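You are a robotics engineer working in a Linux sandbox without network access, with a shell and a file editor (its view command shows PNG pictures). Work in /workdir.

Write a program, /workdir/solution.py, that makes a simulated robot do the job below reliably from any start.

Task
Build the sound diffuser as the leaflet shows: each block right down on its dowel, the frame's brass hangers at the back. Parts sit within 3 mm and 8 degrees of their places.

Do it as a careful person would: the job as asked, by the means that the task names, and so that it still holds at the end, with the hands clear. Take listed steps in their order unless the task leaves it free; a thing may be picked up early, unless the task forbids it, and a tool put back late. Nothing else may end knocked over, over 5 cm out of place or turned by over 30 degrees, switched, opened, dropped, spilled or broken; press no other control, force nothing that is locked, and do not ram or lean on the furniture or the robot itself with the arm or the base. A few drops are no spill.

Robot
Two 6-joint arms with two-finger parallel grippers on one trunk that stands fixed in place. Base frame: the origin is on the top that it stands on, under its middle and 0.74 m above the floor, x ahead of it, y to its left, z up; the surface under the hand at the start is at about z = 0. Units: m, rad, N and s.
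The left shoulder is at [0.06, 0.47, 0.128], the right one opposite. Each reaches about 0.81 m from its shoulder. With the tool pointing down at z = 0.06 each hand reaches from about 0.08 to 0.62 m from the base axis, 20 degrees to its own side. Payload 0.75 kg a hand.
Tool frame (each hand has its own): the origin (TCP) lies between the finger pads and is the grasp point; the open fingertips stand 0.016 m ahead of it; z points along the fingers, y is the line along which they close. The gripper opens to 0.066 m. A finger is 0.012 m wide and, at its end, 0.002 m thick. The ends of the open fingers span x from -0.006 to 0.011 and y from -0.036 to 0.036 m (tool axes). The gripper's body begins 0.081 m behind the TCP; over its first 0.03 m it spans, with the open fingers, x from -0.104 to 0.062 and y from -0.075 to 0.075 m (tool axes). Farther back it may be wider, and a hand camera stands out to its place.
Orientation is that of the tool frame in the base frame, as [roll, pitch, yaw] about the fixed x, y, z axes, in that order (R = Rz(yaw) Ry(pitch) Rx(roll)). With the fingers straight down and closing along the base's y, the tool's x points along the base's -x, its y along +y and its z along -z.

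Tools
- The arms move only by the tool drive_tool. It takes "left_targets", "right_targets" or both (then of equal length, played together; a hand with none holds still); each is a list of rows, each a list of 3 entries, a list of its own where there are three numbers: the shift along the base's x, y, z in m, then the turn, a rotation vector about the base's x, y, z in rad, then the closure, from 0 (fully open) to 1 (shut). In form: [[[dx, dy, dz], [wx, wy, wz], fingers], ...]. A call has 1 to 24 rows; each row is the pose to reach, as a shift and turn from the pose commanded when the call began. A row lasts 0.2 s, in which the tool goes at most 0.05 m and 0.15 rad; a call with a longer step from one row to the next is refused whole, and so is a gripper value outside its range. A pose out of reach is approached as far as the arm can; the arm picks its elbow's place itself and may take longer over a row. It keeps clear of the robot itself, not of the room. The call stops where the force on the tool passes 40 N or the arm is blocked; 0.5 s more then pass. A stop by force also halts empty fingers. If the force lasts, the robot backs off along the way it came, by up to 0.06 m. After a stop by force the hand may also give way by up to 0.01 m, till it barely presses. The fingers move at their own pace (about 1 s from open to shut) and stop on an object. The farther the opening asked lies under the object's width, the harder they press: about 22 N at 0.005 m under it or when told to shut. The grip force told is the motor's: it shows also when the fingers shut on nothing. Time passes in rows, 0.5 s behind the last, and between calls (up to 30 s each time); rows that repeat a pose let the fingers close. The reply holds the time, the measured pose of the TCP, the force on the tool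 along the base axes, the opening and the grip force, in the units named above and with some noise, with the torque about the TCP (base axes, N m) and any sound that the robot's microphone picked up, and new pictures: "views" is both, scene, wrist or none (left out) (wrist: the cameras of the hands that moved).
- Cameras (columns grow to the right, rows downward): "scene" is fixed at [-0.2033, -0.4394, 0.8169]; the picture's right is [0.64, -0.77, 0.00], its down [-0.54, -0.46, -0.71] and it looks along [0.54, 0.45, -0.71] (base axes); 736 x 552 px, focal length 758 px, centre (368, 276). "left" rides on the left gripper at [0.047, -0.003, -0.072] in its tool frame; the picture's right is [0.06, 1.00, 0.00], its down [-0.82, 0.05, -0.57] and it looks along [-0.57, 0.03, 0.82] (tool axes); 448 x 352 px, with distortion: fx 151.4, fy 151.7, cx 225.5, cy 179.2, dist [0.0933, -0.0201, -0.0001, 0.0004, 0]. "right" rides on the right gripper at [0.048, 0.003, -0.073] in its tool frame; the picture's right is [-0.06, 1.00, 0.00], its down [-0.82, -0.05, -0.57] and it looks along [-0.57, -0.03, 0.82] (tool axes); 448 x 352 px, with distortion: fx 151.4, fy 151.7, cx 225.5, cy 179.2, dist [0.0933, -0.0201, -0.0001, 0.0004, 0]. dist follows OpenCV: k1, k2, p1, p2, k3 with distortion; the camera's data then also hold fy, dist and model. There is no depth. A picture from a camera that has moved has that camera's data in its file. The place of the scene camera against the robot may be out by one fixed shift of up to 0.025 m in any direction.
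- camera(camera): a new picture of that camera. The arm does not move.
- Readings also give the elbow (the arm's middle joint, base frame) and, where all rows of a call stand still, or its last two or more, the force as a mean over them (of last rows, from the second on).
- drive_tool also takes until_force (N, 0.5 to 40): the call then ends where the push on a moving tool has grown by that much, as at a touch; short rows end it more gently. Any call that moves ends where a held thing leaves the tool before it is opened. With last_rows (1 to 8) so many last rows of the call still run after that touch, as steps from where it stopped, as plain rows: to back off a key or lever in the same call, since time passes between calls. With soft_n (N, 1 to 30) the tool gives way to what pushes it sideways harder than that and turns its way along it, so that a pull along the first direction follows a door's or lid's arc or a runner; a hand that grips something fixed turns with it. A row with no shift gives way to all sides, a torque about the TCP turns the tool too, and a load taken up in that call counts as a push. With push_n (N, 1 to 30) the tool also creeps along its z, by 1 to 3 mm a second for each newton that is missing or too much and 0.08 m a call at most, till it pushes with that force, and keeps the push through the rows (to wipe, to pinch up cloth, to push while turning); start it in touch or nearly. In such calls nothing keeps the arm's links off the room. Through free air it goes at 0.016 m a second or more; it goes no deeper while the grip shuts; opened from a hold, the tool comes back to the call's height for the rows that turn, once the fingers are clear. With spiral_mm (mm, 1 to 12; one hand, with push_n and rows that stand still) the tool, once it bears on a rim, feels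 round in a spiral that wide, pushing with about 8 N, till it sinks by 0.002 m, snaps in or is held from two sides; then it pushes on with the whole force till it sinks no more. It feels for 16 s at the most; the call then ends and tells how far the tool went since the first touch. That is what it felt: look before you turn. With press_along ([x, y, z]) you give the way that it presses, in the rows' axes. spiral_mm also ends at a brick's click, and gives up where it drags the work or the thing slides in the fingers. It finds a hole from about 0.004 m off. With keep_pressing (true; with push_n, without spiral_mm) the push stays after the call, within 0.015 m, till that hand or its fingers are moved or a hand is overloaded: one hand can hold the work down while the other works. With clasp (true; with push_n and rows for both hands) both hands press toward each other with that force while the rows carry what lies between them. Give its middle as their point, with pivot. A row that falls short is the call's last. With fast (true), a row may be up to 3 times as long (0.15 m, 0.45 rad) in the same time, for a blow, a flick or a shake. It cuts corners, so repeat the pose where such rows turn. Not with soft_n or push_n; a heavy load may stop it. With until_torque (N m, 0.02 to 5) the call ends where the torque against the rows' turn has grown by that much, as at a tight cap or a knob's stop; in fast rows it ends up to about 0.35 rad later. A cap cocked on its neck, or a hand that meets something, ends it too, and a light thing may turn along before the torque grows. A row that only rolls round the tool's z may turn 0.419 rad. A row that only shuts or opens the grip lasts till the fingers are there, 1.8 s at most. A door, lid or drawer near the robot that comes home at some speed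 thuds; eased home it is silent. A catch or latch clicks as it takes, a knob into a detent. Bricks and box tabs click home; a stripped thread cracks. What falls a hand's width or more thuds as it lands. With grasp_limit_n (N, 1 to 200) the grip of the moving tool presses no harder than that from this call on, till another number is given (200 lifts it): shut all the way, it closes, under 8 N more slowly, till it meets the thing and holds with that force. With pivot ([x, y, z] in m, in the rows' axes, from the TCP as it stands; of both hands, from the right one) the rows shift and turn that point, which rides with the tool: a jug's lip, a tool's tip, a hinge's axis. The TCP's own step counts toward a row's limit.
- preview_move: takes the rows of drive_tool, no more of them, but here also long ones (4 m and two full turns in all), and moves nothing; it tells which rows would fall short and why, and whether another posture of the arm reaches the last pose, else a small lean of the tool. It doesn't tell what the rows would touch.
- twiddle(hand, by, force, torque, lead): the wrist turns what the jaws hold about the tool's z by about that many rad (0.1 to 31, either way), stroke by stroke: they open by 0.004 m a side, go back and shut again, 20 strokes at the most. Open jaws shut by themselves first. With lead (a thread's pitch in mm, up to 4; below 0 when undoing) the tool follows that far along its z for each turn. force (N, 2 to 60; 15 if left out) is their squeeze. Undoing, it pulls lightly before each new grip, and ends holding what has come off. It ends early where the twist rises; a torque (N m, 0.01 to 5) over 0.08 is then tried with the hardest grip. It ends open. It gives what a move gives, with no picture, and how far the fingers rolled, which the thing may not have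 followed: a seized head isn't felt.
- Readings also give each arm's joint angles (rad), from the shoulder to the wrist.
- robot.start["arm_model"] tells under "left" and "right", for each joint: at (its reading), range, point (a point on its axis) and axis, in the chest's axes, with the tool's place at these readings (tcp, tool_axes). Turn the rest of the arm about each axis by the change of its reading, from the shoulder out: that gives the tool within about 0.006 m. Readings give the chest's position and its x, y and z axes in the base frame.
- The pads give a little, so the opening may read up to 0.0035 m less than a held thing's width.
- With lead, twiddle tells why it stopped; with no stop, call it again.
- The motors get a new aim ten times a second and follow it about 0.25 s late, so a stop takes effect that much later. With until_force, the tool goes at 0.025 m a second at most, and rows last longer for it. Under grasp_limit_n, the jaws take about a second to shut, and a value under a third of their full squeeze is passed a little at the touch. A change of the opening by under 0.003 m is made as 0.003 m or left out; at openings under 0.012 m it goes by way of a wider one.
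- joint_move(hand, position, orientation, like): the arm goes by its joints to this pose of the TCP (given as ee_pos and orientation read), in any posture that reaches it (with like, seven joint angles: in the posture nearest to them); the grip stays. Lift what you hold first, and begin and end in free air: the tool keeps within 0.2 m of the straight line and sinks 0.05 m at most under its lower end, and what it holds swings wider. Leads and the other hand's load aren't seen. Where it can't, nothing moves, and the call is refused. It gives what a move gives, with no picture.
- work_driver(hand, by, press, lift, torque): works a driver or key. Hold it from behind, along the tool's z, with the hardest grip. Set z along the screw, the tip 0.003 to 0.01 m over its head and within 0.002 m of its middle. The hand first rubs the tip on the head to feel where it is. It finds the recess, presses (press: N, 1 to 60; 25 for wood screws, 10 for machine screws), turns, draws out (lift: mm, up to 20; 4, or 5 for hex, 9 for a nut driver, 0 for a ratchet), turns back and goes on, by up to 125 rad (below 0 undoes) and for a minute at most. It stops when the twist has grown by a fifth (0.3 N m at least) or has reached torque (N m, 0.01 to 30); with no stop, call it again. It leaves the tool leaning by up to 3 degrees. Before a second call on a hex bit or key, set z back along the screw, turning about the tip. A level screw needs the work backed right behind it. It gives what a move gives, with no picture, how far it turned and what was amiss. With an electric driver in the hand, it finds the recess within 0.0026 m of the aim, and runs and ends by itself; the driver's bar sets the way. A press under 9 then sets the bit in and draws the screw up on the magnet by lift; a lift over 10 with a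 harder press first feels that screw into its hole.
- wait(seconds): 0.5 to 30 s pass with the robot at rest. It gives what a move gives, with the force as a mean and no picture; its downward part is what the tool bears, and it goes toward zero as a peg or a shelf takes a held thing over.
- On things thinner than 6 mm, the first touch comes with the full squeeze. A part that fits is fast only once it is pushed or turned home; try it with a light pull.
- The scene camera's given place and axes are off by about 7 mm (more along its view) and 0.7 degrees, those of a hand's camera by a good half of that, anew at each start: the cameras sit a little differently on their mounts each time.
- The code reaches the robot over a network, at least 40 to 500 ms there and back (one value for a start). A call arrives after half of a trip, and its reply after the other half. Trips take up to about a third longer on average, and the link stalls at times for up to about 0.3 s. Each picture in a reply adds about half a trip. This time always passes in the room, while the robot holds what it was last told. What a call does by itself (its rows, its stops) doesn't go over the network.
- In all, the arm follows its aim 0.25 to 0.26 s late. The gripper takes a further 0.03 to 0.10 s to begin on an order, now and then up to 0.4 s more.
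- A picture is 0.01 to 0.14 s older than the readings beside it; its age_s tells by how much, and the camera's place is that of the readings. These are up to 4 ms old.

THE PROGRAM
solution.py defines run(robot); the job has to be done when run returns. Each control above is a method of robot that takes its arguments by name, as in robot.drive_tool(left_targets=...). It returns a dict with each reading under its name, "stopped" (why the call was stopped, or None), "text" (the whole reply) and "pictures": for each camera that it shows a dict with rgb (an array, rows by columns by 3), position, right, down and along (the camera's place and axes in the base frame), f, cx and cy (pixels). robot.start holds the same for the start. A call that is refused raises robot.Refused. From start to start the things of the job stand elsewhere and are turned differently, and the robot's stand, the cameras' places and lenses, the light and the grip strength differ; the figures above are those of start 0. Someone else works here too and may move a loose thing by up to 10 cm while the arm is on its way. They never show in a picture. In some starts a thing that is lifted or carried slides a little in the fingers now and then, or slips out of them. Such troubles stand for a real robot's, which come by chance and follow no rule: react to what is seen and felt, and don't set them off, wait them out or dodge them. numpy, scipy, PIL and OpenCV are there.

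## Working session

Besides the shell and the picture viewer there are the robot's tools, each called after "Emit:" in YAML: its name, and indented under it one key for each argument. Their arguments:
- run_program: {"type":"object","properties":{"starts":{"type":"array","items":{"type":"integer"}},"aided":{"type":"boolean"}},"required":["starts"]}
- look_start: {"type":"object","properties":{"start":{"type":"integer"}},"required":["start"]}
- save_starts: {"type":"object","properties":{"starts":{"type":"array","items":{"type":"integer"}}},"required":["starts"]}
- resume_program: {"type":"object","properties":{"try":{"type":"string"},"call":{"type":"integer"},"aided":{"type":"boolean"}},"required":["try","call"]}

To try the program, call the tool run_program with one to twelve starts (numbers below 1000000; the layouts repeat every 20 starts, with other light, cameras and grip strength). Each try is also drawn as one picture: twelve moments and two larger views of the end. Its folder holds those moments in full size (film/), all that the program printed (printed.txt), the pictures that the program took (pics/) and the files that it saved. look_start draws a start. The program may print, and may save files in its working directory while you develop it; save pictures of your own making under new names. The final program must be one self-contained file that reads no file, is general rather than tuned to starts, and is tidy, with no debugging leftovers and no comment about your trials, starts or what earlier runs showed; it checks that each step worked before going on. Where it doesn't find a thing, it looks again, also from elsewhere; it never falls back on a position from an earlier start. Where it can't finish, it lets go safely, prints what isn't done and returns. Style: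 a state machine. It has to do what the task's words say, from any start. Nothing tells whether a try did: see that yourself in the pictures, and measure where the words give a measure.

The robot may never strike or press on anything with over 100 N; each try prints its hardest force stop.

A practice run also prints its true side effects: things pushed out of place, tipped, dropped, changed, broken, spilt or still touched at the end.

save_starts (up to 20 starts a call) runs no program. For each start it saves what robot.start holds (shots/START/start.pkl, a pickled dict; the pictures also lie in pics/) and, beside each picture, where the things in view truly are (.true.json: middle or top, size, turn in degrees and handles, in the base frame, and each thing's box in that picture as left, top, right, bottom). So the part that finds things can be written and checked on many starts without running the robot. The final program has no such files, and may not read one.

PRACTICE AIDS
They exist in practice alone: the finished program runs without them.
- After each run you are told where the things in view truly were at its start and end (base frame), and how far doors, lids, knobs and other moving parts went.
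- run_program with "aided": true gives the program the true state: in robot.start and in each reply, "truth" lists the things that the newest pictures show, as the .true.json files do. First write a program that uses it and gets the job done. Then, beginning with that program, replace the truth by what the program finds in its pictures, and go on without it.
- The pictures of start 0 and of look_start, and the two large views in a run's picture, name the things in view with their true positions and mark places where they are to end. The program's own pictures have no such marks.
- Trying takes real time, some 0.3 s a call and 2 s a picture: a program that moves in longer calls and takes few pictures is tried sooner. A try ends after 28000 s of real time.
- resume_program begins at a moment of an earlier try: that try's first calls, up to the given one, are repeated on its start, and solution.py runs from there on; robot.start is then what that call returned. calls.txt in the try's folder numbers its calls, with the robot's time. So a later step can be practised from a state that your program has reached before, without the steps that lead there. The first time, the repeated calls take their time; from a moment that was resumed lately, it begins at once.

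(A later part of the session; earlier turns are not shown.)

```bash
cd /workdir; cat src/20_picture.py src/30_arm.py
```

```text
# ---------------------------------------------------------------- pictures

def within(value, low, high, softness):
    """1 between the bounds, falling softly to 0 outside them."""
    return np.clip(1 - np.maximum(low - value, value - high) / softness, 0, 1)


def table_colour(rgb):
    """The colour of the bare table in a picture that shows much of it."""
    pixels = cv2.blur(rgb.astype(np.float32), (3, 3)).reshape(-1, 3) + 4
    red, blue = np.log(pixels[:, 0] / pixels[:, 1]), np.log(pixels[:, 2] / pixels[:, 1])
    bright = (pixels[:, 1] > np.percentile(pixels[:, 1], 60)) & (red > -0.1) & (red < 0.4) & (blue > -0.75)
    return np.median(pixels[bright & (blue < np.percentile(blue[bright], 70))], axis=0)


class Picture:
    """A hand camera's picture with its lens, its edge strengths and a map of each colour."""

    def __init__(self, data, table):
        raw = data["rgb"].astype(np.float32)
        self.rgb = cv2.GaussianBlur(raw, (0, 0), 0.6)
        self.size = np.array(raw.shape[1::-1])
        self.focal = np.array([data["f"], data.get("fy", data["f"])])
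        self.centre = np.array([data["cx"], data["cy"]])
        self.lens = np.array(data.get("dist", np.zeros(5)))
        smooth = cv2.GaussianBlur(raw, (0, 0), 1.0) + 4
        relative = np.log(smooth / table)
        red, blue = relative[..., 0] - relative[..., 1], relative[..., 2] - relative[..., 1]
        value = np.exp(relative[..., 1])
        self.colours = np.dstack([
            within(red, -0.07, 0.09, 0.06) * within(blue, -0.3, 0.04, 0.07) * within(value, 0.3, 9, 0.1),
            within(red, 0.26, 2, 0.1) * within(blue, -2, -0.2, 0.14),
            within(red, -3, -0.4, 0.15),
            within(red, 0.08, 0.5, 0.08) * within(blue, -0.2, 0.2, 0.12) * within(value, 0, 0.6, 0.15),
            within(red, -0.25, 0.02, 0.06) * within(blue, 0.1, 0.5, 0.07),
            np.ones_like(red)]).astype(np.float32)
        self.scale = (np.sqrt(cv2.GaussianBlur(raw.mean(2), (0, 0), 2.5) + 10) * 1.2).astype(np.float32)
        self.covered = np.zeros(raw.shape[:2], np.uint8)
        self.camera = np.eye(4)

    def project(self, points):
        """The pixels of points in base axes, and whether they lie in the picture."""
        local = (points - self.camera[:3, 3]) @ self.camera[:3, :3]
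        depth = np.maximum(local[..., 2], 1e-4)
        x, y = local[..., 0] / depth, local[..., 1] / depth
        square = np.minimum(x * x + y * y, 3.2)
        k1, k2, p1, p2, k3 = self.lens
        radial = 1 + square * (k1 + square * (k2 + square * k3))
        pixels = np.stack([x * radial + 2 * p1 * x * y + p2 * (square + 2 * x * x),
                           y * radial + p1 * (square + 2 * y * y) + 2 * p2 * x * y], -1) * self.focal + self.centre
        return pixels, (square < 3.2) & (pixels > 3).all(-1) & (pixels < self.size - 4).all(-1)

    def at(self, image, pixels, *channel):
        """The values of a map at the nearest pixels."""
        index = (np.clip(pixels, 0, self.size - 1) + 0.5).astype(int)
        return image[(index[..., 1], index[..., 0], *channel)]

    def across(self, points, directions):
        """For points on edges: pixel, whether it is in view, and the edge's normal in the picture."""
        pixels, inside = self.project(points)
        tangents = unit(self.project(points + directions * 1e-4)[0] - pixels)
        return pixels, inside, np.stack([-tangents[..., 1], tangents[..., 0]], -1)

    def peaks(self, pixels, normals, reach):
        """Looks across edges. Gives for each the offsets (px) and the strengths (0 to 1) of the steps."""
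        offsets = np.arange(-np.ceil(reach) - 2, np.ceil(reach) + 2.1, 0.5)
        line = pixels[:, None] + offsets[:, None] * normals[:, None]
        sideways = (normals[:, ::-1] * (1, -1))[:, None]
        profile = sum(cv2.remap(self.rgb, (line + k * sideways).astype(np.float32), None, cv2.INTER_LINEAR,
                                borderMode=cv2.BORDER_REPLICATE) for k in (-1, 0, 1)) / 3
        step = length(profile[:, 4:] + profile[:, 3:-1] - profile[:, 1:-3] - profile[:, :-4]) / 2
        before, here, after = step[:, :-2], step[:, 1:-1], step[:, 2:]
        fine = np.clip(0.25 * (before - after) / (before - 2 * here + after - 1e-6), -0.3, 0.3)
        contrast = here / self.at(self.scale, line[:, 3:-3])
        strength = np.where((here > before) & (here >= after), contrast ** 3 / (contrast ** 3 + 0.8), 0)
        return offsets[3:-3] + fine, strength

    def edge_maps(self, blur):
        """Maps from which the strength of an edge in any direction follows."""
        dx, dy = (cv2.Sobel(self.rgb, -1, *order) / self.scale[..., None] / 4 for order in ((1, 0), (0, 1)))
        xx, yy, xy = (dx * dx).sum(2), (dy * dy).sum(2), (dx * dy).sum(2)
        return cv2.GaussianBlur(np.dstack([xx - yy, 2 * xy]) / (xx + yy + 1)[..., None], (0, 0), blur) * blur

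    def cover(self, outline):
        """Marks what lies behind an outline of points in base axes as hidden."""
        points = np.vstack([np.linspace(a, b, 12) for a, b in zip(outline, outline[1:])])
        pixels, inside = self.project(points)
        pixels = pixels[inside]
        side = 0 if pixels[0, 0] < self.centre[0] else self.size[0]
        bottom = self.size[1]
        polygon = np.vstack([(side, pixels[0, 1]), pixels, (pixels[-1, 0], bottom), (side, bottom)])
        cv2.fillPoly(self.covered, [polygon.round().astype(np.int32)], 1)
        cv2.polylines(self.covered, [polygon.round().astype(np.int32)], True, 1, 9)


class Edges:
    """Points on the visible edges of one thing, and the steps in the picture near each."""

    def __init__(self, thing, picture, points, pixels, normals, sides):
        self.thing, self.pixels, self.normals, self.sides = thing, pixels, normals, sides
        slopes = np.stack([((picture.project(points + axis * 1e-5)[0] - pixels) * normals).sum(1) * 1e5
                           for axis in np.eye(3)], -1)
        self.rows = np.c_[slopes, np.cross(points, slopes)]
        self.middle = points.mean(0)
        self.offsets = self.strengths = self.motion = self.doubt = None

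    def measure(self, picture, reach):
        self.offsets, self.strengths = picture.peaks(self.pixels, self.normals, reach)
        for sign, colours in zip((-1, 1), self.sides):
            beside = self.pixels[:, None] + (self.offsets + 2.2 * sign)[..., None] * self.normals[:, None]
            self.strengths = self.strengths * (0.3 + 0.7 * picture.at(picture.colours, beside, colours[:, None]))

    def nearest(self, expected, width):
        """The mean offset of the steps near the expected offsets, and how sure each is (0 to 1)."""
        weights = self.strengths * np.exp(-0.5 * ((self.offsets - expected[:, None]) / width[:, None]) ** 2)
        total = weights.sum(1)
        return (weights * self.offsets).sum(1) / (total + 1e-9), total / (total + 0.15)

    def match(self):
        """The share of the points that lie on a step of the right colours."""
        return np.minimum(1, 2.5 * (self.strengths * (abs(self.offsets) < 1.0)).max(1)).mean()


def plain_edges(thing, things, picture, held):
    """The points on a thing's edges that the picture should show, clear of all other edges."""
    eye = picture.camera[:3, 3]
    points, directions = carry(thing.pose, thing.edges[0]), thing.edges[1] @ thing.pose[:3, :3].T
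    pixels, keep, normals = picture.across(points, directions)
    keep &= length(np.cross(unit(points - eye), directions)) > 0.12
    if not held:
        keep &= picture.at(picture.covered, pixels) == 0
    points, directions, pixels, normals = points[keep], directions[keep], pixels[keep], normals[keep]
    sideways = unit(np.cross(points - eye, directions)) * 1e-4
    sideways /= ((picture.project(points + sideways)[0] - pixels) * normals).sum(1)[:, None]
    targets = points + np.array([-2.6, -0.05, 0.05, 2.6])[:, None, None] * sideways
    shares, owners, faces = (part.reshape(4, -1) for part in cast(things, eye, targets.reshape(-1, 3)))
    keep = ((faces[0] == faces[1]) & (faces[2] == faces[3]) & (faces[1] != faces[2])
            & (abs(shares[1:3].min(0) - 1) < 0.01) & (owners[1:3] == things.index(thing)).any(0))
    colours = np.array([other.colour for other in things] + [ANY])
    return points[keep], pixels[keep], normals[keep], colours[owners[1:3, keep]]


def dowel_edges(frame, things, picture):
    """The points on the outlines of the free dowels that the picture should show."""
    feet = np.array([cell_place(cell) for cell in CELLS])
    points = carry(frame.pose, feet[:, None] + frame.dowel)
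    pixels, inside = picture.project(points)
    lean = pixels[:, -32:].mean(1) - pixels[:, :32].mean(1)
    angles = np.arctan2(lean[:, 1], lean[:, 0])[:, None] + np.arange(8) * np.pi / 4
    normals = np.stack([np.cos(angles), np.sin(angles)], -1)
    index = np.arange(len(feet))[:, None], np.einsum("dkc,dvc->dkv", normals, pixels).argmax(2)
    points, pixels, normals = points[index].reshape(-1, 3), pixels[index].reshape(-1, 2), normals.reshape(-1, 2)
    keep = inside[index].ravel() & (picture.at(picture.covered, pixels) == 0)
    keep &= cast(things, picture.camera[:3, 3], points)[0] > 0.995
    return points[keep], pixels[keep], normals[keep], np.tile([[WOOD], [ANY]], keep.sum())


def finger_outlines(opening, points=FINGER):
    """The outlines of both fingers in tool axes."""
    return [(points + (0, opening / 2, 0)) * (1, sign, 1) for sign in (-1, 1)]


def finger_edges(arm, picture, tool):
    lines = [along(outline[k], outline[k + 1], count) for outline in finger_outlines(arm.opening)
             for k, count in enumerate((16, 3, 20))]
    points = carry(tool, np.vstack([line[0] for line in lines]))
    pixels, keep, normals = picture.across(points, np.vstack([line[1] for line in lines]) @ tool[:3, :3].T)
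    return points[keep], pixels[keep], normals[keep], np.full((2, keep.sum()), ANY)


# ---------------------------------------------------------------- the arms

JOINTS = [0, 1, 3, 4, 5, 6]     # of the seven readings, those that move


class Arm:
    """One arm: its chain, its readings, and what the filter has learnt of their errors."""

    def __init__(self, name, start):
        self.name = name
        model, chest = start["arm_model"][name], np.array(start["chest position"])
        self.zero = np.array(model["at"])[JOINTS]
        self.limits = np.array(model["range"])[JOINTS]
        self.points = np.array(model["point"])[JOINTS] + chest
        self.axes = unit(np.array(model["axis"])[JOINTS])
        self.home = pose(Rotation.from_matrix(np.array(model["tool_axes"]).T).as_matrix(), model["tcp"] + chest)
        self.shoulder = self.points[1]
        self.errors = np.zeros(9)       # six offsets of the joints, and the sag of three under their load
        self.slack = np.zeros(6)        # what these leave unexplained near the present pose
        self.mount = None               # the camera in tool axes
        self.table = None               # the table's colour to this camera
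        self.slots = None
        self.joints = self.zero
        self.opening = FULL_OPENING
        self.force = np.zeros(3)
        self.pose = np.eye(4)
        self.read(start)

    def chain(self, joints):
        """The tool's pose as the joints' readings give it, and how it changes with each joint."""
        link, axes, points = np.eye(4), [], []
        for axis, point, angle in zip(self.axes, self.points, joints - self.zero):
            axes.append(link[:3, :3] @ axis)
            points.append(carry(link, point))
            rotation = turn(axis * angle)
            link = link @ pose(rotation, point - rotation @ point)
        tool = link @ self.home
        return tool, np.r_[np.cross(axes, tool[:3, 3] - points).T, np.transpose(axes)]

    def loads(self, joints):
        """Maps the errors to the joints: each has an offset, and three sag with their lever."""
        levers = self.chain(joints)[1][2]
        return np.c_[np.eye(6), np.diag(levers)[:, [1, 2, 4]]]

    def true_chain(self, joints):
        """The tool's true pose at these readings, and how it changes with each joint."""
        tool, jacobian = self.chain(joints + self.loads(joints) @ self.errors)
        return nudged(tool, self.slack), jacobian

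    def solve(self, goal, joints, chain):
        """The joints near the given ones at which a chain puts the tool at the goal, or None."""
        for _ in range(25):
            tool, jacobian = chain(joints)
            step = gap(goal, tool)
            if abs(step).max() < 2e-6:
                return joints
            change = np.linalg.solve(jacobian.T @ jacobian + 1e-6 * np.eye(6), jacobian.T @ step)
            joints = joints + change * min(1, 0.5 / abs(change).max())
        return None

    def read(self, reply):
        told = pose(Rotation.from_euler("xyz", reply[self.name + "_orientation"]).as_matrix(),
                    reply[self.name + "_ee_pos"])
        coarse = np.array(reply[self.name + "_joint angles"])[JOINTS]
        tool, jacobian = self.chain(coarse)
        weights = 1 / spread(1e-4, 6e-4)
        self.joints = coarse + np.linalg.lstsq(np.r_[jacobian * weights[:, None], np.eye(6) / 1e-3],
                                               np.r_[gap(told, tool) * weights, np.zeros(6)], rcond=None)[0]
        self.opening = reply[self.name + "_opening"]
        self.force = np.array(reply[self.name + "_contact_force"])
        if self.mount is None:
            data = reply["pictures"][self.name]
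            axes = Rotation.from_matrix(np.array([data["right"], data["down"], data["along"]]).T).as_matrix()
            self.mount = inverse(told) @ pose(axes, data["position"])
        self.refresh()

    def refresh(self):
        self.pose = self.true_chain(self.joints)[0]

    @property
    def camera(self):
        return self.pose @ self.mount
```

```bash
cd /workdir; cat src/40_filter.py src/50_search.py; cat t1.py; cat dbg.py build.py; cat solution.py
```

```text
# ---------------------------------------------------------------- the filter

SLACK = spread(0.0008, 0.15 * DEG)


class Model:
    """All that is known of the arms and the things, with one covariance of its errors."""

    def __init__(self, arms):
        self.arms = arms
        self.frame = None
        self.blocks = []
        self.covariance = np.zeros((0, 0))
        for arm in arms:
            view = arm.mount[:3, 2]
            arm.slots = self.new_slot([0.025] * 6 + [0.02] * 3), self.new_slot(SLACK), self.new_slot(
                spread(0.003, 0.4 * DEG))
            shift = arm.slots[2][:3]
            self.covariance[np.ix_(shift, shift)] += np.outer(view, view) * 0.007 ** 2

    @property
    def things(self):
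        return ([self.frame] if self.frame else []) + self.blocks

    def new_slot(self, deviations):
        count = len(self.covariance)
        self.covariance = np.pad(self.covariance, (0, len(deviations)))
        slot = np.arange(count, len(self.covariance))
        self.covariance[slot, slot] = np.square(deviations)
        return slot

    def put(self, thing, parent, local, deviations):
        """Enters a thing at a pose in its parent's axes, and forgets what was known of it."""
        if thing.slot is None:
            thing.slot = self.new_slot(deviations)
        self.covariance[thing.slot] = 0
        self.covariance[:, thing.slot] = 0
        self.covariance[thing.slot, thing.slot] = np.square(deviations)
        thing.parent, thing.local, thing.misses = parent, local, 0

    def loosen(self, thing, deviations):
        self.covariance[thing.slot, thing.slot] += np.square(deviations)

    def read(self, reply):
        """Takes the arms' new readings. The slack fades with the way that an arm has gone."""
        for arm in self.arms:
            before = arm.pose
            arm.read(reply)
            way = gap(arm.pose, before)
            kept = np.exp(-length(way[:3]) / 0.25 - length(way[3:]) / 2.0)
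            slot = arm.slots[1]
            arm.slack = arm.slack * kept
            self.covariance[slot] *= kept
            self.covariance[:, slot] *= kept
            self.covariance[slot, slot] += (1 - kept ** 2) * SLACK ** 2
            arm.refresh()

    def motion(self, item):
        """Maps a change of the filter's numbers to the step of an arm's tool or of a thing."""
        matrix = np.zeros((6, len(self.covariance)))
        if isinstance(item, Arm):
            about = twist_map(np.eye(3), item.pose[:3, 3])
            matrix[:, item.slots[0]] = about @ item.true_chain(item.joints)[1] @ item.loads(item.joints)
            matrix[:, item.slots[1]] = about
        elif item.parent is None:
            matrix[:, item.slot] = twist_map(np.eye(3), item.place)
        else:
            matrix = self.motion(item.parent)
            matrix[:, item.slot] = twist_map(item.parent.pose[:3, :3], item.place)
        return matrix

    def saved(self):
        return [(arm.errors, arm.slack, arm.mount) for arm in self.arms], [thing.local for thing in self.things]

    def restore(self, saved, change=None):
        """Sets all estimates to saved ones, plus a change of the filter's numbers."""
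        if change is None:
            change = np.zeros(len(self.covariance))
        for arm, (errors, slack, mount) in zip(self.arms, saved[0]):
            arm.errors, arm.slack = errors + change[arm.slots[0]], slack + change[arm.slots[1]]
            arm.mount = nudged(mount, change[arm.slots[2]])
            arm.refresh()
        for thing, local in zip(self.things, saved[1]):
            thing.local = nudged(local, change[thing.slot])

    def aim(self, arm, picture):
        """Gives the picture its camera's pose and marks what the hand hides."""
        picture.camera = arm.camera
        picture.covered[:] = 0
        picture.covered[-45:] = 1
        for outline in finger_outlines(arm.opening, np.vstack([FINGER[0] + (0, 0.05, 0), FINGER])):
            picture.cover(carry(arm.pose, outline))

    def edges(self, arm, picture, subjects):
        """The edges that the picture should show of the subjects: things, or the arm for its fingers."""
        self.aim(arm, picture)
        things, found = self.things, []
        seeing = self.motion(arm)
        seeing[:, arm.slots[2]] = twist_map(arm.pose[:3, :3], arm.camera[:3, 3])
        for subject in subjects:
            if subject is arm:
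                parts = finger_edges(arm, picture, arm.pose)
            else:
                parts = plain_edges(subject, things, picture, subject.parent is arm)
            if subject is self.frame:
                more = dowel_edges(subject, things, picture)
                parts = [np.concatenate(pair, axis) for pair, axis in zip(zip(parts, more), (0, 0, 0, 1))]
            if len(parts[0]) >= 8:
                edges = Edges(subject, picture, *parts)
                edges.motion = self.motion(subject) - seeing
                rows = edges.rows @ edges.motion
                edges.doubt = np.sqrt(((rows @ self.covariance) * rows).sum(1))
                found.append(edges)
        return found

    def fit(self, arm, picture, subjects, widest=6.0):
        """Moves the estimates till the subjects' edges lie on the picture's. The search across the edges
        narrows from their uncertainty to under a pixel. Gives the edges and the new covariance."""
        saved, count = self.saved(), len(self.covariance)
        change, gain = np.zeros(count), np.eye(count)
        for narrowing in ((1.3, 1.0, 0.75), (0.55, 0.4, 0.3), (0.2, 0.1, 0.0)):
            found, drawn = self.edges(arm, picture, subjects), change
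            for edges in found:
                edges.doubt = np.minimum(edges.doubt, widest)
                edges.measure(picture, 2.5 + 2.5 * narrowing[0] * edges.doubt.max())
            for share in narrowing:
                information, pull = np.zeros((count, count)), np.zeros(count)
                for edges in found:
                    expected = edges.rows @ (edges.motion @ (change - drawn))
                    width = np.hypot(0.6, share * edges.doubt)
                    offsets, sure = edges.nearest(expected, width)
                    weighted = edges.rows.T * (sure / (0.8 * width) ** 2)
                    own = weighted @ edges.rows
                    about = twist_map(np.eye(3), edges.middle)
                    damping = np.linalg.inv(np.eye(6) + own @ about * spread(0.00012, 0.08 * DEG) ** 2 @ about.T)
                    information += edges.motion.T @ damping @ own @ edges.motion
                    pull += edges.motion.T @ damping @ weighted @ (offsets - expected)
                gain = np.linalg.inv(np.eye(count) + self.covariance @ information)
                change = gain @ self.covariance @ (information @ change + pull)
            self.restore(saved, change)
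        found = self.edges(arm, picture, subjects)
        for edges in found:
            edges.measure(picture, 2)
        covariance = gain @ self.covariance
        return found, (covariance + covariance.T) / 2

    def watch(self, arm, picture):
        """Takes in a picture. Things that it does not show where they should be are left as they were."""
        subjects = [thing for thing in self.things if thing.parent in (None, self.frame, arm)]
        if arm.opening > 0.045 and not any(thing.parent is arm for thing in subjects):
            subjects.append(arm)
        saved = self.saved()
        for thing in self.things:
            thing.match = None
        found, covariance = self.fit(arm, picture, subjects)
        amiss = [edges for edges in found if edges.match() < 0.4]
        if amiss:
            self.restore(saved)
            subjects = [edges.thing for edges in found if edges not in amiss]
            found, covariance = self.fit(arm, picture, subjects)
        self.covariance = covariance
        for edges in found + amiss:
            if edges.thing is not arm and len(edges.rows) >= 20:
                edges.thing.match = edges.match()
                edges.thing.misses = edges.thing.misses + 1 if edges in amiss else 0
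        return found + amiss


# ---------------------------------------------------------------- searching

def upright_poses(places, z, yaws):
    """A stack of upright poses: each of the places at each of the yaws."""
    poses = np.tile(np.array([upright(0, 0, z, yaw) for yaw in yaws]), (len(places), 1, 1))
    poses[:, :2, 3] = np.repeat(places, len(yaws), axis=0)
    return poses


def grid(middle, reach, step):
    offsets = np.arange(-reach, reach + step / 2, step)
    return np.stack(np.meshgrid(offsets, offsets), -1).reshape(-1, 2) + middle[:2]


def ratings(thing, poses, picture, blur, others=()):
    """How well the picture's colours and edges agree with a thing at each of many poses (0 to 1)."""
    (points, directions, faces), (spots, normals, colours) = thing.marks()
    eye, maps, result = picture.camera[:3, 3], picture.edge_maps(blur), np.zeros(len(poses))

    def shown(marks, pixels, inside):
        clear = cast(others, eye, marks.reshape(-1, 3))[0].reshape(inside.shape) > 1 if others else True
        return inside & clear & (picture.at(picture.covered, pixels) == 0)

    for first in range(0, len(poses), 2000):
        index = np.arange(first, min(first + 2000, len(poses)))
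        axes, places = poses[index, :3, :3].transpose(0, 2, 1), poses[index, None, :3, 3]
        local_eye = (eye - places) @ poses[index, :3, :3]
        marks = spots @ axes + places
        pixels, inside = picture.project(marks)
        facing = np.maximum(0, (unit(local_eye - spots) * normals).sum(-1) - 0.1)
        weights = facing * shown(marks, pixels, inside)
        colour = (weights * picture.at(picture.colours, pixels, colours)).sum(1) / (
            0.8 * weights.sum(1) + 0.2 * facing.sum(1) + 1e-6)
        good = colour > 0.5
        marks = points @ axes[good] + places[good]
        pixels, inside, across = picture.across(marks, directions @ axes[good])
        facing = (((local_eye[good] - points)[:, :, None] * faces).sum(-1) > 0).any(-1)
        weights = facing & shown(marks, pixels, inside)
        tensor = picture.at(maps, pixels)
        strength = (tensor[..., 0] * (across[..., 0] ** 2 - across[..., 1] ** 2)
                    + tensor[..., 1] * 2 * across[..., 0] * across[..., 1])
        edge = (weights * np.clip(strength * 1.6, 0, 1)).sum(1) / (0.7 * weights.sum(1) + 0.3 * facing.sum(1) + 1e-6)
        result[index[good]] = colour[good] * edge
    return result


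def polished(thing, start, picture, others, steps):
    """Climbs from a pose to the best rated one near it, by ever smaller random steps."""
    random, rating = np.random.default_rng(0), 0.0
    for scale, blur in ((1.0, 1.8), (0.7, 1.5), (0.4, 1.1), (0.2, 1.0)):
        moves = np.r_[np.zeros((1, 6)), random.normal(size=(150, 6)) * steps * scale]
        poses = np.array([nudged(start, move) for move in moves])
        rated = ratings(thing, poses, picture, blur, others)
        start, rating = poses[rated.argmax()], rated.max()
    return start, rating


def best_poses(poses, rated, count, apart, least):
    """The best rated poses that lie apart from each other."""
    rated, best = rated.copy(), []
    while len(best) < count and len(rated) and rated.max() > least:
        best.append(poses[rated.argmax()])
        rated[length(poses[:, :3, 3] - best[-1][:3, 3]) < apart] = 0
    return best
import sys,pickle,time
from core import *
from dbg import *
np.set_printoptions(suppress=True,linewidth=170,precision=2)
st,LOG=pickle.load(open(f'runs/{sys.argv[1]}/log.pkl','rb'))
arms={h:Arm(h,st) for h in('left','right')}; m=Model(list(arms.values()))
ims=[]
def fingers(arm,pic):
    maps=pic.edge_maps(1.8); best=(-1,None); pic.camera=arm.camera
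    lines=[along(o[k],o[k+1],c) for o in finger_outlines(arm.opening) for k,c in enumerate((16,3,20))]
    P=np.vstack([l[0] for l in lines]); D=np.vstack([l[1] for l in lines])
    sh=np.array(list(itertools.product(np.arange(-8,8.1,.8),np.arange(-8,8.1,.8),np.arange(-18,18.1,1.5))))*1e-3@arm.mount[:3,:3].T
    px,ins,ac=pic.across(carry(arm.pose,P-sh[:,None]),D@arm.pose[:3,:3].T); T=pic.at(maps,px)
    sc=np.clip(T[...,0]*(ac[...,0]**2-ac[...,1]**2)+T[...,1]*2*ac[...,0]*ac[...,1],0,1).mean(1)
    arm.mount=nudged(arm.mount,np.r_[sh[sc.argmax()],0,0,0]); print('fingers',sc.max(),sh[sc.argmax()]*1e3)
    f,m.covariance=m.fit(arm,pic,[arm],1.5); print(f[0].match())
for i,L in enumerate(LOG):
    m.read(L['r']); arm=arms[L['h']]
    if L['h'] not in L['r'].get('pictures',{}) or L['tag']=='finger': continue
    d=L['r']['pictures'][L['h']]; t0=time.time()
    first=arm.table is None
    if first: arm.table=table_colour(d['rgb'])
    pic=Picture(d,arm.table)
    if first: fingers(arm,pic)
    m.aim(arm,pic)
    if m.frame is None:
        fr=Frame(np.eye(4)); poses=upright_poses(grid(np.array([.3,.05]),.15,.006),0,np.arange(-120,-59,4)*DEG)
        r=ratings(fr,poses,pic,2.5); b=best_poses(poses,r,3,.02,0.05); print(r.max(),[polished(fr,p,pic,(),spread((.004,.004,.008),(.04,.04,.04)))[1] for p in b],b[0][:3,3])
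        m.frame=fr; m.put(fr,None,b[0],spread((.03,.03,.0002),(1e-4,1e-4,.1)))
        for th in st['truth']:
            if 'block' in th['name']:
                k=NAMES.index(th['name'][:-6]); bl=Block(k,None); bl.true=np.array(th['centre']); bl.tyaw=th['yaw']*DEG; bl.later=True
                m.later=getattr(m,'later',[])+[bl]
        f,m.covariance=m.fit(arm,pic,[fr],4)
    if i==3:
        tf=np.array(st['truth'][0]['centre']); off=carry(m.frame.pose,np.array([0,.0129,0]))-tf; print('frame off',off*1e3)
        for bl in m.later: m.blocks.append(bl); m.put(bl,None,upright(*(bl.true+off)[:2],TRAY_Z,bl.tyaw),spread((.004,.004,.0003),(1e-3,1e-3,.05)))
    before=arm.camera
    f=m.watch(arm,pic)
    g=gap(arm.camera,before)
    print(i,L['h'][0],'innov',g[:3]*1e3,g[3:]/DEG,'slack',arm.slack[:3]*1e3,arm.slack[3:]/DEG,[int(100*e.match()) for e in f],round(time.time()-t0,2))
    ims.append(draw(pic,f,1.15,str(i)))
for a in arms.values(): print(a.errors*1e3,a.mount[:3,3]*1e3)
print((carry(m.frame.pose,np.array([0,.0129,0]))-tf)*1e3,yaw_of(m.frame.pose)/DEG,st['truth'][0]['yaw'])
print(np.array([np.r_[(b.middle-b.true)*1e3,wrapped(yaw_of(b.pose)-b.tyaw,np.pi/2)/DEG] for b in m.blocks]).T.round(1))
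tile(ims[:9],'v/a.png',3); tile(ims[9:21],'v/b.png',3)
import cv2,numpy as np
def draw(pic,found,sc=2,text=''):
    im=cv2.resize(np.clip(255*(pic.rgb[:,:,::-1]/255)**.75,0,255).astype(np.uint8),None,fx=sc,fy=sc,interpolation=cv2.INTER_CUBIC)
    cs,_=cv2.findContours(cv2.resize(pic.covered,None,fx=sc,fy=sc,interpolation=0),cv2.RETR_LIST,cv2.CHAIN_APPROX_NONE); cv2.drawContours(im,cs,-1,(255,100,0),1)
    for e in found:
        ok=(e.strengths*(abs(e.offsets)<1)).max(1)>.25
        for u,o in zip(e.pixels,ok): cv2.circle(im,tuple(int(round((a+.5)*sc-.5)) for a in u),1,(0,255,0) if o else (0,0,255),-1)
        u=e.pixels.mean(0)*sc; cv2.putText(im,'%d'%(100*e.match()),(int(u[0])-10,int(u[1])),0,.45,(255,255,255),1)
    cv2.putText(im,text,(5,im.shape[0]-8),0,.6,(0,255,255),1)
    return im
def tile(ims,out,cols):
    ims=list(ims)
    while len(ims)%cols: ims.append(ims[0]*0)
    cv2.imwrite(out,np.vstack([np.hstack(ims[i:i+cols]) for i in range(0,len(ims),cols)]))
import glob,sys
parts=sorted(glob.glob('/workdir/src/[0-9]*.py'))
core=''.join(open(p).read() for p in parts)
open('/workdir/core.py','w').write(core)
if len(sys.argv)>1:
    extra=''.join(open(f).read() for f in sys.argv[1:] if f!='final')
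    open('/workdir/solution.py','w').write(core+extra)
import numpy as np, pickle, time
from scipy.spatial.transform import Rotation as Ro
LOG=[]
def Rof(r,h): return Ro.from_euler('xyz',r[h+'_orientation'])
DOWN=Ro.from_matrix(np.diag([-1.,1,-1]))
class A:
    def __init__(s,robot):
        s.r=robot; s.last=robot.start
        s.cmd={h:[np.array(robot.start[h+'_ee_pos']),Rof(robot.start,h),0.] for h in('left','right')}
    def go(s,h,p=None,R=None,g=None,views=None,hold=1,step=0.04,tag='',**k):
        p0,R0,g0=s.cmd[h]
        p=p0 if p is None else np.array(p,float); R=R0 if R is None else R; g=g0 if g is None else g
        d=p-p0; w=(R*R0.inv()).as_rotvec()
        n=int(max(1,np.ceil(np.linalg.norm(d)/step),np.ceil(np.linalg.norm(w)/0.13)))
        rows=[[list(d*(i/n)),list(w*(i/n)),g] for i in range(1,n+1)]
        rows+= [rows[-1]]*hold; assert len(rows)<25
        if views: k['views']=views
        t=time.time()
        r=s.r.drive_tool(**{h+'_targets':rows},**k)
        s.cmd[h]=[p,R,g]; s.last=r
        e=np.array(r[h+'_ee_pos'])-p; er=np.degrees((Rof(r,h)*R.inv()).as_rotvec())
        print(len(LOG)+1,tag,h,'t',r['time_s'],'cmd',p.round(4),'err',(e*1000).round(1),er.round(2),'F',r[h+'_contact_force'],r[h+'_joint angles'],r['stopped'],round(time.time()-t,2))
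        LOG.append(dict(h=h,p=p,R=R.as_matrix(),g=g,tag=tag,r=r))
        return r

def E(yaw=0,tilt=0): return Ro.from_euler('z',yaw,degrees=True)*Ro.from_euler('y',-tilt,degrees=True)*DOWN
def run(robot):
    a=A(robot)
    for h in a.cmd: a.cmd[h][1]=DOWN
    f=[t for t in robot.start['truth'] if 'frame' in t['name']][0]['centre']; x,y=f[0]-.014,f[1]
    try:
        a.go('right',[0.3,-0.45,0.27],DOWN)
        a.go('left',[x,y,0.26],DOWN,views='wrist')
        a.go('left',[x+.05,y,0.2],E(0,-20),views='wrist')
        a.go('left',[x,y,0.1],E(),views='wrist')
        a.go('left',[x+.04,y-.08,0.12],E(),views='wrist')
        a.go('left',[x+.04,y+.08,0.14],E(40),views='wrist')
        a.go('left',[x,y,0.14],E(-90),views='wrist')
        a.go('left',[x,y-.1,0.14],E(-90,20),views='wrist')
        a.go('left',[x,y,0.2],E(),views='wrist')
        a.go('left',[x+.03,y+.28,0.26],E(),views='wrist')
        a.go('left',[x+.1,y+.22,0.16],E(),views='wrist')
        a.go('left',[x-.06,y+.22,0.13],E(),views='wrist')
        a.go('left',[x+.08,y+.34,0.16],E(),views='wrist')
        a.go('left',[.22,.25,0.2],E(180-360*1e-9 if 0 else 0))
        a.go('left',[.17,.2,0.16],E(-90,-25))
        for g in (0,.2,.42,.7,1): a.go('left',g=g,hold=5,views='wrist',tag='finger')
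        a.go('left',[.3,.3,0.25],E(),g=0)
        a.go('left',[.3,.5,0.25],E(),g=0)
        a.go('right',[x+.03,y-.3,0.26],E(),views='wrist')
        a.go('right',[x+.1,y-.22,0.16],E(),views='wrist')
        a.go('right',[x-.06,y-.22,0.13],E(),views='wrist')
        a.go('right',[x+.08,y-.34,0.16],E(),views='wrist')
        a.go('right',[x,y-.14,0.2],E(),views='wrist')
        a.go('right',[x,y-.1,0.12],E(),views='wrist')
        a.go('right',[x,y-.1,0.14],E(90),views='wrist')
        a.go('right',[x,y-.04,0.12],E(90,20),views='wrist')
        a.go('right',[x,y+.02,0.12],E(90,35),views='both')
        a.go('right',[.17,-.2,0.2],E(90,0))
        a.go('right',[.17,-.2,0.16],E(90,-25))
        for g in (0,.2,.42,.7,1): a.go('right',g=g,hold=5,views='wrist',tag='finger')
    finally:
        pickle.dump((robot.start,LOG),open('log.pkl','wb'))
```

```bash
cd /workdir; python3 t1.py 005_start4 | tail -40; python3 t1.py 005_start14 | tail -36
```

```text
fingers 0.9090356024631131 [ 1.89  3.08 -7.98]
0.9763342
0.9249692537606082 [np.float64(0.8045799069815033), np.float64(0.6143948869951568), np.float64(0.5217893212540018)] [0.3 0.1 0. ]
1 l innov [ 0.09 -0.53 -0.06] [-0.05 -0.05  0.01] slack [-0.01  0.01 -0.08] [-0.02 -0.01 -0.  ] [92, 97] 1.43
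2 l innov [1.24 2.8  0.16] [-1.21 -0.17 -2.65] slack [ 0.16  0.07 -0.  ] [-0.03 -0.07 -0.01] [92, 99] 0.03
frame off [  7.8   -2.24 -15.99]
3 l innov [-1.18  1.85 -0.99] [ 0.03  0.   -0.07] slack [ 0.1   0.42 -0.43] [ 0.01 -0.04 -0.03] [91, 75, 100, 89, 98] 0.11
4 l innov [ 0.91  0.43 -0.46] [ 0.08  0.16 -0.09] slack [ 0.28  0.14 -0.38] [0.   0.03 0.02] [92, 100, 96, 95, 88, 96] 0.12
5 l innov [-0.03 -0.33 -0.04] [ 0.09 -0.05 -0.07] slack [ 0.14 -0.07 -0.11] [ 0.05 -0.01 -0.01] [92, 100, 99, 91] 0.11
6 l innov [ 0.26 -0.38 -0.72] [0.09 0.24 0.09] slack [ 0.1  -0.29 -0.59] [0.05 0.11 0.06] [93, 96, 99, 91, 99, 98, 100, 99, 95] 0.13
7 l innov [ 0.2   0.55 -0.35] [-0.04 -0.    0.02] slack [ 0.15  0.25 -0.51] [-0.    0.07  0.04] [94, 96, 95, 95, 93, 95, 100, 91, 95] 0.12
8 l innov [-0.01 -0.37  0.56] [ 0.1   0.02 -0.05] slack [ 0.16 -0.14  0.2 ] [ 0.08  0.05 -0.01] [92, 81, 98, 89, 96, 94, 99, 95, 82, 94, 10] 0.23
9 l innov [ 0.77 -0.28  1.5 ] [-0.09  0.13  0.02] slack [ 0.1  -0.12  0.96] [-0.04  0.1   0.05] [89, 85, 100, 97, 99, 100, 100, 92, 99, 100, 98] 0.15
10 l innov [-0.44 -0.13  0.2 ] [-0.    0.03 -0.08] slack [-0.32 -0.26  0.73] [-0.04  0.09 -0.04] [85, 87, 92, 99, 100, 95, 100, 100] 0.12
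11 l innov [ 0.05  0.33 -0.01] [-0.    0.18  0.22] slack [-0.25  0.38  0.38] [-0.03  0.18  0.14] [69, 98, 99, 100, 84, 99, 98, 94, 97] 0.12
12 l innov [-0.14  0.7   0.93] [-0.12  0.02 -0.12] slack [-0.45  0.56  0.93] [-0.13  0.1  -0.01] [60, 96, 94, 98, 100, 79, 99, 100] 0.12
fingers 0.9134057324725006 [-0.49 -2.43  5.06]
0.94956225
22 r innov [ 5.95 -2.65  5.85] [0.99 0.78 0.55] slack [0.22 0.02 0.18] [-0.    0.04  0.02] [90, 77, 94, 97, 90, 55, 90, 91, 94] 0.43
23 r innov [-1.52 -0.02  0.4 ] [ 0.18 -0.11  0.13] slack [-0.34 -0.21  0.07] [0.1  0.04 0.06] [74, 78, 82, 86, 89, 95, 91, 95] 0.13
24 r innov [-1.78 -2.51 -0.46] [-0.08  0.2  -0.38] slack [-0.27 -0.96 -0.07] [-0.02  0.08 -0.06] [68, 80, 98, 74, 95, 98, 100, 86] 0.12
25 r innov [ 1.51 -0.84  0.06] [ 0.07 -0.04  0.08] slack [ 0.71 -1.29  0.06] [0.04 0.01 0.03] [69, 80, 76, 93, 94, 98, 100, 98] 0.12
26 r innov [-1.08  2.23 -0.49] [-0.25 -0.13 -0.03] slack [-0.26  0.66  0.02] [-0.13 -0.08 -0.01] [83, 89, 96, 97, 65, 92, 90, 73, 90] 0.13
27 r innov [-0.36 -0.32 -0.48] [0.01 0.03 0.01] slack [-0.54  0.1  -0.23] [-0.06 -0.04  0.  ] [83, 95, 79, 89, 88, 86, 92] 0.12
28 r innov [-0.16 -0.65 -0.25] [0.08 0.1  0.09] slack [-0.46 -0.51 -0.25] [0.02 0.04 0.05] [81, 100, 93, 57, 91, 74, 94, 88, 99, 91, 72, 100] 0.14
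29 r innov [ 0.02 -0.86 -0.57] [-0.04  0.29 -0.05] slack [-0.07 -0.77 -0.27] [0.06 0.2  0.05] [88, 93, 72, 90, 98, 87, 85, 85, 93] 0.14
30 r innov [ 0.17 -0.67 -0.05] [-0.02  0.11 -0.06] slack [ 0.14 -0.95 -0.11] [0.04 0.22 0.02] [87, 92, 80, 92, 98, 88, 87, 91, 94] 0.14
[  0.96  -1.11  -8.12   1.25 -30.72 -60.34  -1.44  -8.38 -10.12] [ 48.49  -0.07 -81.56]
[-18.37  -1.08 -16.59  24.28   8.16 -23.21  -5.48  -7.79 -11.29] [ 47.24   0.66 -69.03]
[  5.75  -2.12 -15.92] -89.54411504810788 -89.0
[[ 8.3  6.2  7.8  4.9  7.1  4.6  7.7  4.7  7.9  4.3  7.4  4.3  7.9  4.6  6.7]
 [-0.2 -2.1 -0.8 -2.9 -1.6 -4.2 -0.  -1.8 -0.5 -2.4 -1.1 -3.8  0.7 -1.6 -0.2]
 [-0.4 -0.5 -0.1 -0.1 -0.  -0.5 -0.7  0.1 -0.1 -0.4 -0.4 -0.7 -0.9  0.2 -0.5]
 [-0.8 -0.8 -0.9 -0.4 -0.4  0.1 -0.5  0.3 -0.7 -0.8 -1.1 -0.4 -0.6 -0.7 -0.1]]
fingers 0.9212740137117359 [ 4.53 -1.08  3.22]
0.9583089
0.9223734703259128 [np.float64(0.7395928084156501), np.float64(0.5460819502221443), np.float64(0.5208518055606058)] [0.27 0.07 0.  ]
1 l innov [ 0.82  1.7  -0.79] [ 0.28  0.43 -0.72] slack [-0.   -0.03  0.36] [ 0.12 -0.02 -0.  ] [66, 95] 1.35
2 l innov [ 1.25  3.91 -0.07] [-1.67 -0.05 -3.57] slack [0.18 0.03 0.3 ] [ 0.08 -0.06  0.08] [41, 98] 0.03
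frame off [ 12.67  53.72 -16.04]
3 l innov [-0.01  0.07  0.02] [-0.    0.01 -0.03] slack [0.1  0.02 0.16] [ 0.04 -0.03  0.04] [98, 24, 15, 27, 28, 25] 0.14
4 l innov [ 0.04 -0.03  0.02] [-0.    0.    0.01] slack [0.07 0.01 0.1 ] [ 0.03 -0.02  0.03] [96, 21, 25, 35, 3, 17, 16, 5] 0.15
5 l innov [-0.08  0.05  0.  ] [ 0.01 -0.01 -0.03] slack [0.03 0.   0.04] [ 0.01 -0.01  0.01] [92, 16, 38, 19, 26, 22] 0.13
6 l innov [ 0.01 -0.    0.  ] [ 0.01  0.   -0.  ] slack [0.01 0.   0.01] [ 0. -0.  0.] [98, 22, 20, 5, 26, 17, 13, 5, 22] 0.15
7 l innov [ 2.21  1.3  -1.94] [0.1  0.63 1.21] slack [ 0.11  0.02 -0.44] [0.   0.07 0.01] [35, 40, 58, 93, 15, 21, 15, 22, 27] 0.17
8 l innov [ 1.68 -1.56  3.14] [-0.08  0.21  0.31] slack [ 0.39 -0.27  1.42] [-0.06  0.    0.37] [42, 31, 97, 15, 30, 30, 13, 22, 14, 13, 22, 20, 18] 0.2
9 l innov [-2.61  0.15 -2.01] [-0.02 -0.12  0.55] slack [-0.29 -0.16  0.2 ] [-0.02 -0.02  0.16] [43, 38, 98, 21, 36, 17, 30, 22, 28, 35] 0.17
10 l innov [0.02 0.04 0.01] [-0.    0.01 -0.01] slack [-0.17 -0.09  0.11] [-0.01 -0.01  0.09] [96, 16, 31, 24, 13, 20, 20, 9, 8] 0.15
11 l innov [ -5.19   6.93 -10.04] [-0.6  -0.12  0.42] slack [ 0.09  0.09 -2.91] [-0.34 -0.05  0.07] [68, 85, 24, 14, 22, 12, 27, 20, 16] 0.15
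12 l innov [0.   0.03 0.  ] [-0.01  0.   -0.  ] slack [ 0.05  0.05 -1.47] [-0.17 -0.02  0.03] [98, 16, 16, 17, 6, 21, 9, 18, 17, 1] 0.15
fingers 0.9724720085993721 [ 1.35 -0.72  0.92]
0.974359
22 r innov [-10.16  -8.12   3.03] [ 1.18 -2.67 -2.41] slack [-0.39 -0.13 -0.31] [ 0.02 -0.07 -0.03] [60, 45, 98, 97, 12, 24, 28, 17, 38] 0.47
23 r innov [ 6.22 -5.27 -8.57] [0.45 0.42 0.38] slack [-0.57 -0.8  -0.66] [ 0.01 -0.08  0.03] [100, 98, 36, 6, 35, 7, 16, 3] 0.15
24 r innov [-0.87  4.68  0.37] [0.03 0.03 0.52] slack [-2.    0.28 -0.49] [0.06 0.15 0.02] [65, 85, 18, 14, 23, 20, 20, 8, 24] 0.15
25 r innov [ 0.08  0.03 -0.04] [-0.   -0.04 -0.01] slack [-0.92  0.13 -0.24] [0.03 0.06 0.01] [55, 100, 31, 10, 7, 8, 17] 0.14
26 r innov [-1.45  1.64 -2.18] [ 0.1  -0.58  0.02] slack [-0.52  1.18 -1.05] [ 0.06 -0.15 -0.07] [58, 97, 96, 12, 30, 19, 3, 29] 0.18
27 r innov [ 1.03 -0.42 -1.87] [ 0.12 -0.03 -0.07] slack [-0.34  0.69 -1.71] [ 0.18 -0.17 -0.1 ] [56, 81, 39, 94, 21, 13, 5] 0.17
28 r innov [-0.72  0.17 -1.4 ] [0.12 0.06 0.5 ] slack [-0.34  0.52 -1.59] [ 0.14 -0.02  0.08] [49, 51, 100, 11, 36, 20, 13, 2, 10, 18, 17] 0.21
29 r innov [1.86 0.58 0.93] [ 0.03 -0.34  0.2 ] slack [ 0.09  0.67 -0.79] [ 0.01 -0.16  0.14] [58, 48, 98, 22, 8, 11, 21, 35] 0.18
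30 r innov [ 0.48 -0.49  0.45] [ 0.11 -0.28  0.29] slack [ 0.1   0.04 -0.59] [ 0.04 -0.22  0.23] [63, 56, 51, 94, 21, 34, 6, 5] 0.19
[-19.82 -68.27  57.   -63.3   54.04 -30.76  -9.82 -19.07 -16.97] [ 52.43  -3.15 -70.51]
[ -9.08 -58.87  58.29 -13.24 -65.31   2.34 -36.17  14.38   6.65] [ 48.74   2.17 -72.98]
[ 13.93  62.96 -16.32] -91.48017023053238 -90.0
[[12.7 24.6 13.1 12.7 12.7 42.7 12.7 10.9 12.7 18.5 12.7  7.   9.5 16.3 13.2]
 [53.7 67.5 58.4 53.7 53.7 63.7 53.7 53.5 53.7 63.8 53.7 53.2 51.  56.6 56.3]
 [-0.5 -0.5 -0.5  0.   0.  -0.5 -0.5  0.   0.  -0.4 -0.5 -0.2 -0.  -0.   0.1]
 [ 0.  -1.3 -2.9  0.   0.   0.8  0.  -0.2  0.  -1.1  0.  -9.9 -3.8  0.8 -1.5]]
```

View /workdir/start0/pics/000_scene.png

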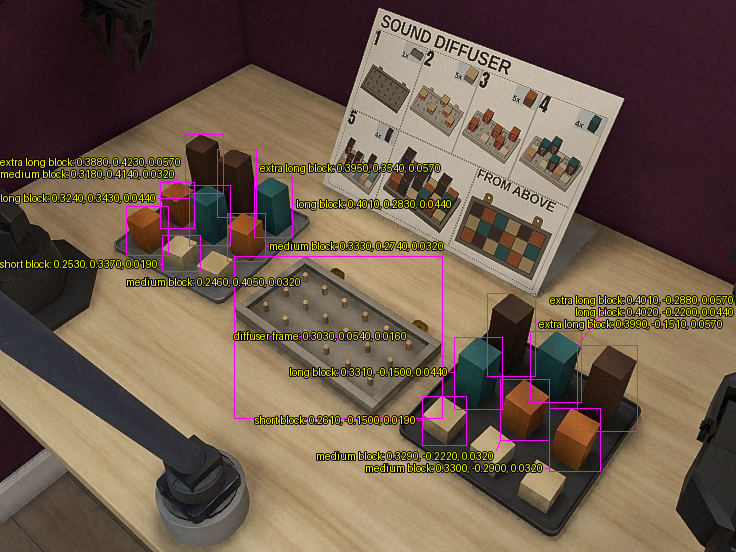

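```bash
cd /workdir; ls runs/005_start14; python3 -c "
import pickle
st,LOG=pickle.load(open('runs/005_start14/log.pkl','rb'))
print(st['truth'][0])
for L in LOG:
    t=[x for x in L['r'].get('truth',[]) if 'frame' in x['name']]
    print(L['r']['time_s'], t[0]['centre'] if t else None, t[0]['yaw'] if t else None)
print(LOG[1]['r'].keys()); print(LOG[1]['r']['text'])
"
```

```text
calls.txt
film
film.png
log.pkl
pics
printed.txt
solution.py
{'name': 'diffuser frame', 'centre': [0.28, 0.06, 0.016], 'size': [0.26, 0.168, 0.031], 'yaw': -90.0, 'tilt': 0, 'foot_top_z': [0.0, 0.031]}
1.5 [0.28, 0.06, 0.016] -90.0
4.7 [0.28, 0.06, 0.016] -90.0
6.4 [0.28, 0.06, 0.016] -90.0
8.1 [0.28, 0.06, 0.016] -90.0
9.8 [0.28, 0.06, 0.016] -90.0
12.2 [0.28, 0.06, 0.016] -90.0
16.9 [0.28, 0.06, 0.016] -90.0
18.9 [0.28, 0.06, 0.016] -90.0
22.6 [0.28, 0.06, 0.016] -90.0
25.3 [0.28, 0.06, 0.016] -90.0
27.2 [0.28, 0.06, 0.016] -90.0
29.4 [0.28, 0.06, 0.016] -90.0
31.5 [0.28, 0.06, 0.016] -90.0
33.6 [0.28, 0.06, 0.016] -90.0
37.2 [0.28, 0.06, 0.016] -90.0
39.2 [0.28, 0.06, 0.016] -90.0
41.5 [0.28, 0.06, 0.016] -90.0
43.9 [0.28, 0.06, 0.016] -90.0
46.2 [0.28, 0.06, 0.016] -90.0
48.7 [0.28, 0.06, 0.016] -90.0
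52.4 [0.28, 0.06, 0.016] -90.0
54.4 [0.28, 0.06, 0.016] -90.0
56.6 [0.28, 0.06, 0.016] -90.0
58.5 [0.28, 0.06, 0.016] -90.0
60.7 [0.28, 0.06, 0.016] -90.0
62.8 [0.28, 0.06, 0.016] -90.0
65.1 [0.28, 0.06, 0.016] -90.0
66.9 [0.28, 0.06, 0.016] -90.0
70.6 [0.28, 0.06, 0.016] -90.0
72.3 [0.28, 0.06, 0.016] -90.0
74.0 [0.28, 0.06, 0.016] -90.0
76.9 [0.28, 0.06, 0.016] -90.0
78.7 [0.28, 0.06, 0.016] -90.0
80.7 [0.28, 0.06, 0.016] -90.0
83.0 [0.28, 0.06, 0.016] -90.0
85.4 [0.28, 0.06, 0.016] -90.0
87.7 [0.28, 0.06, 0.016] -90.0
90.2 [0.28, 0.06, 0.016] -90.0
dict_keys(['stopped', 'text', 'time_s', 'left_ee_pos', 'left_orientation', 'left_contact_force', 'left_torque', 'left_opening', 'left_grasp_force', 'left_joint angles', 'left_elbow', 'right_ee_pos', 'right_orientation', 'right_contact_force', 'right_torque', 'right_opening', 'right_grasp_force', 'right_joint angles', 'right_elbow', "left joints allow a turn about the tool's z of", 'chest position', 'chest axes', 'truth', 'pictures'])
time_s: 4.7
left_ee_pos: [0.2654, 0.0604, 0.2565]
left_orientation: [3.128, -0.003, 3.133]
left_contact_force: [-2.6, 6.2, -3.7]
left_torque: [-0.16, 0.0, -0.02]
left_opening: 0.0659
left_grasp_force: 0.0
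left_joint angles: [1.108, 0.396, 0.0, 0.925, -0.003, 1.836, 1.098]
left_elbow: [0.1362, 0.3169, 0.3821]
right_ee_pos: [0.3019, -0.4489, 0.271]
right_orientation: [-3.138, -0.019, 3.141]
right_contact_force: [3.3, 1.8, 2.2]
right_torque: [0.02, 0.1, 0.0]
right_opening: 0.0659
right_grasp_force: 0.0
right_joint angles: [0.089, -0.361, 0.0, 1.796, -0.002, 1.728, 0.087]
right_elbow: [0.0099, -0.474, 0.4299]
left joints allow a turn about the tool's z of: [4.014, -1.92]
chest position: [0.0, -0.0, 0.1278]
chest axes: [[1.0, 0.0, 0.0], [0.0, 1.0, 0.0], [0.0, 0.0, 1.0]]
```

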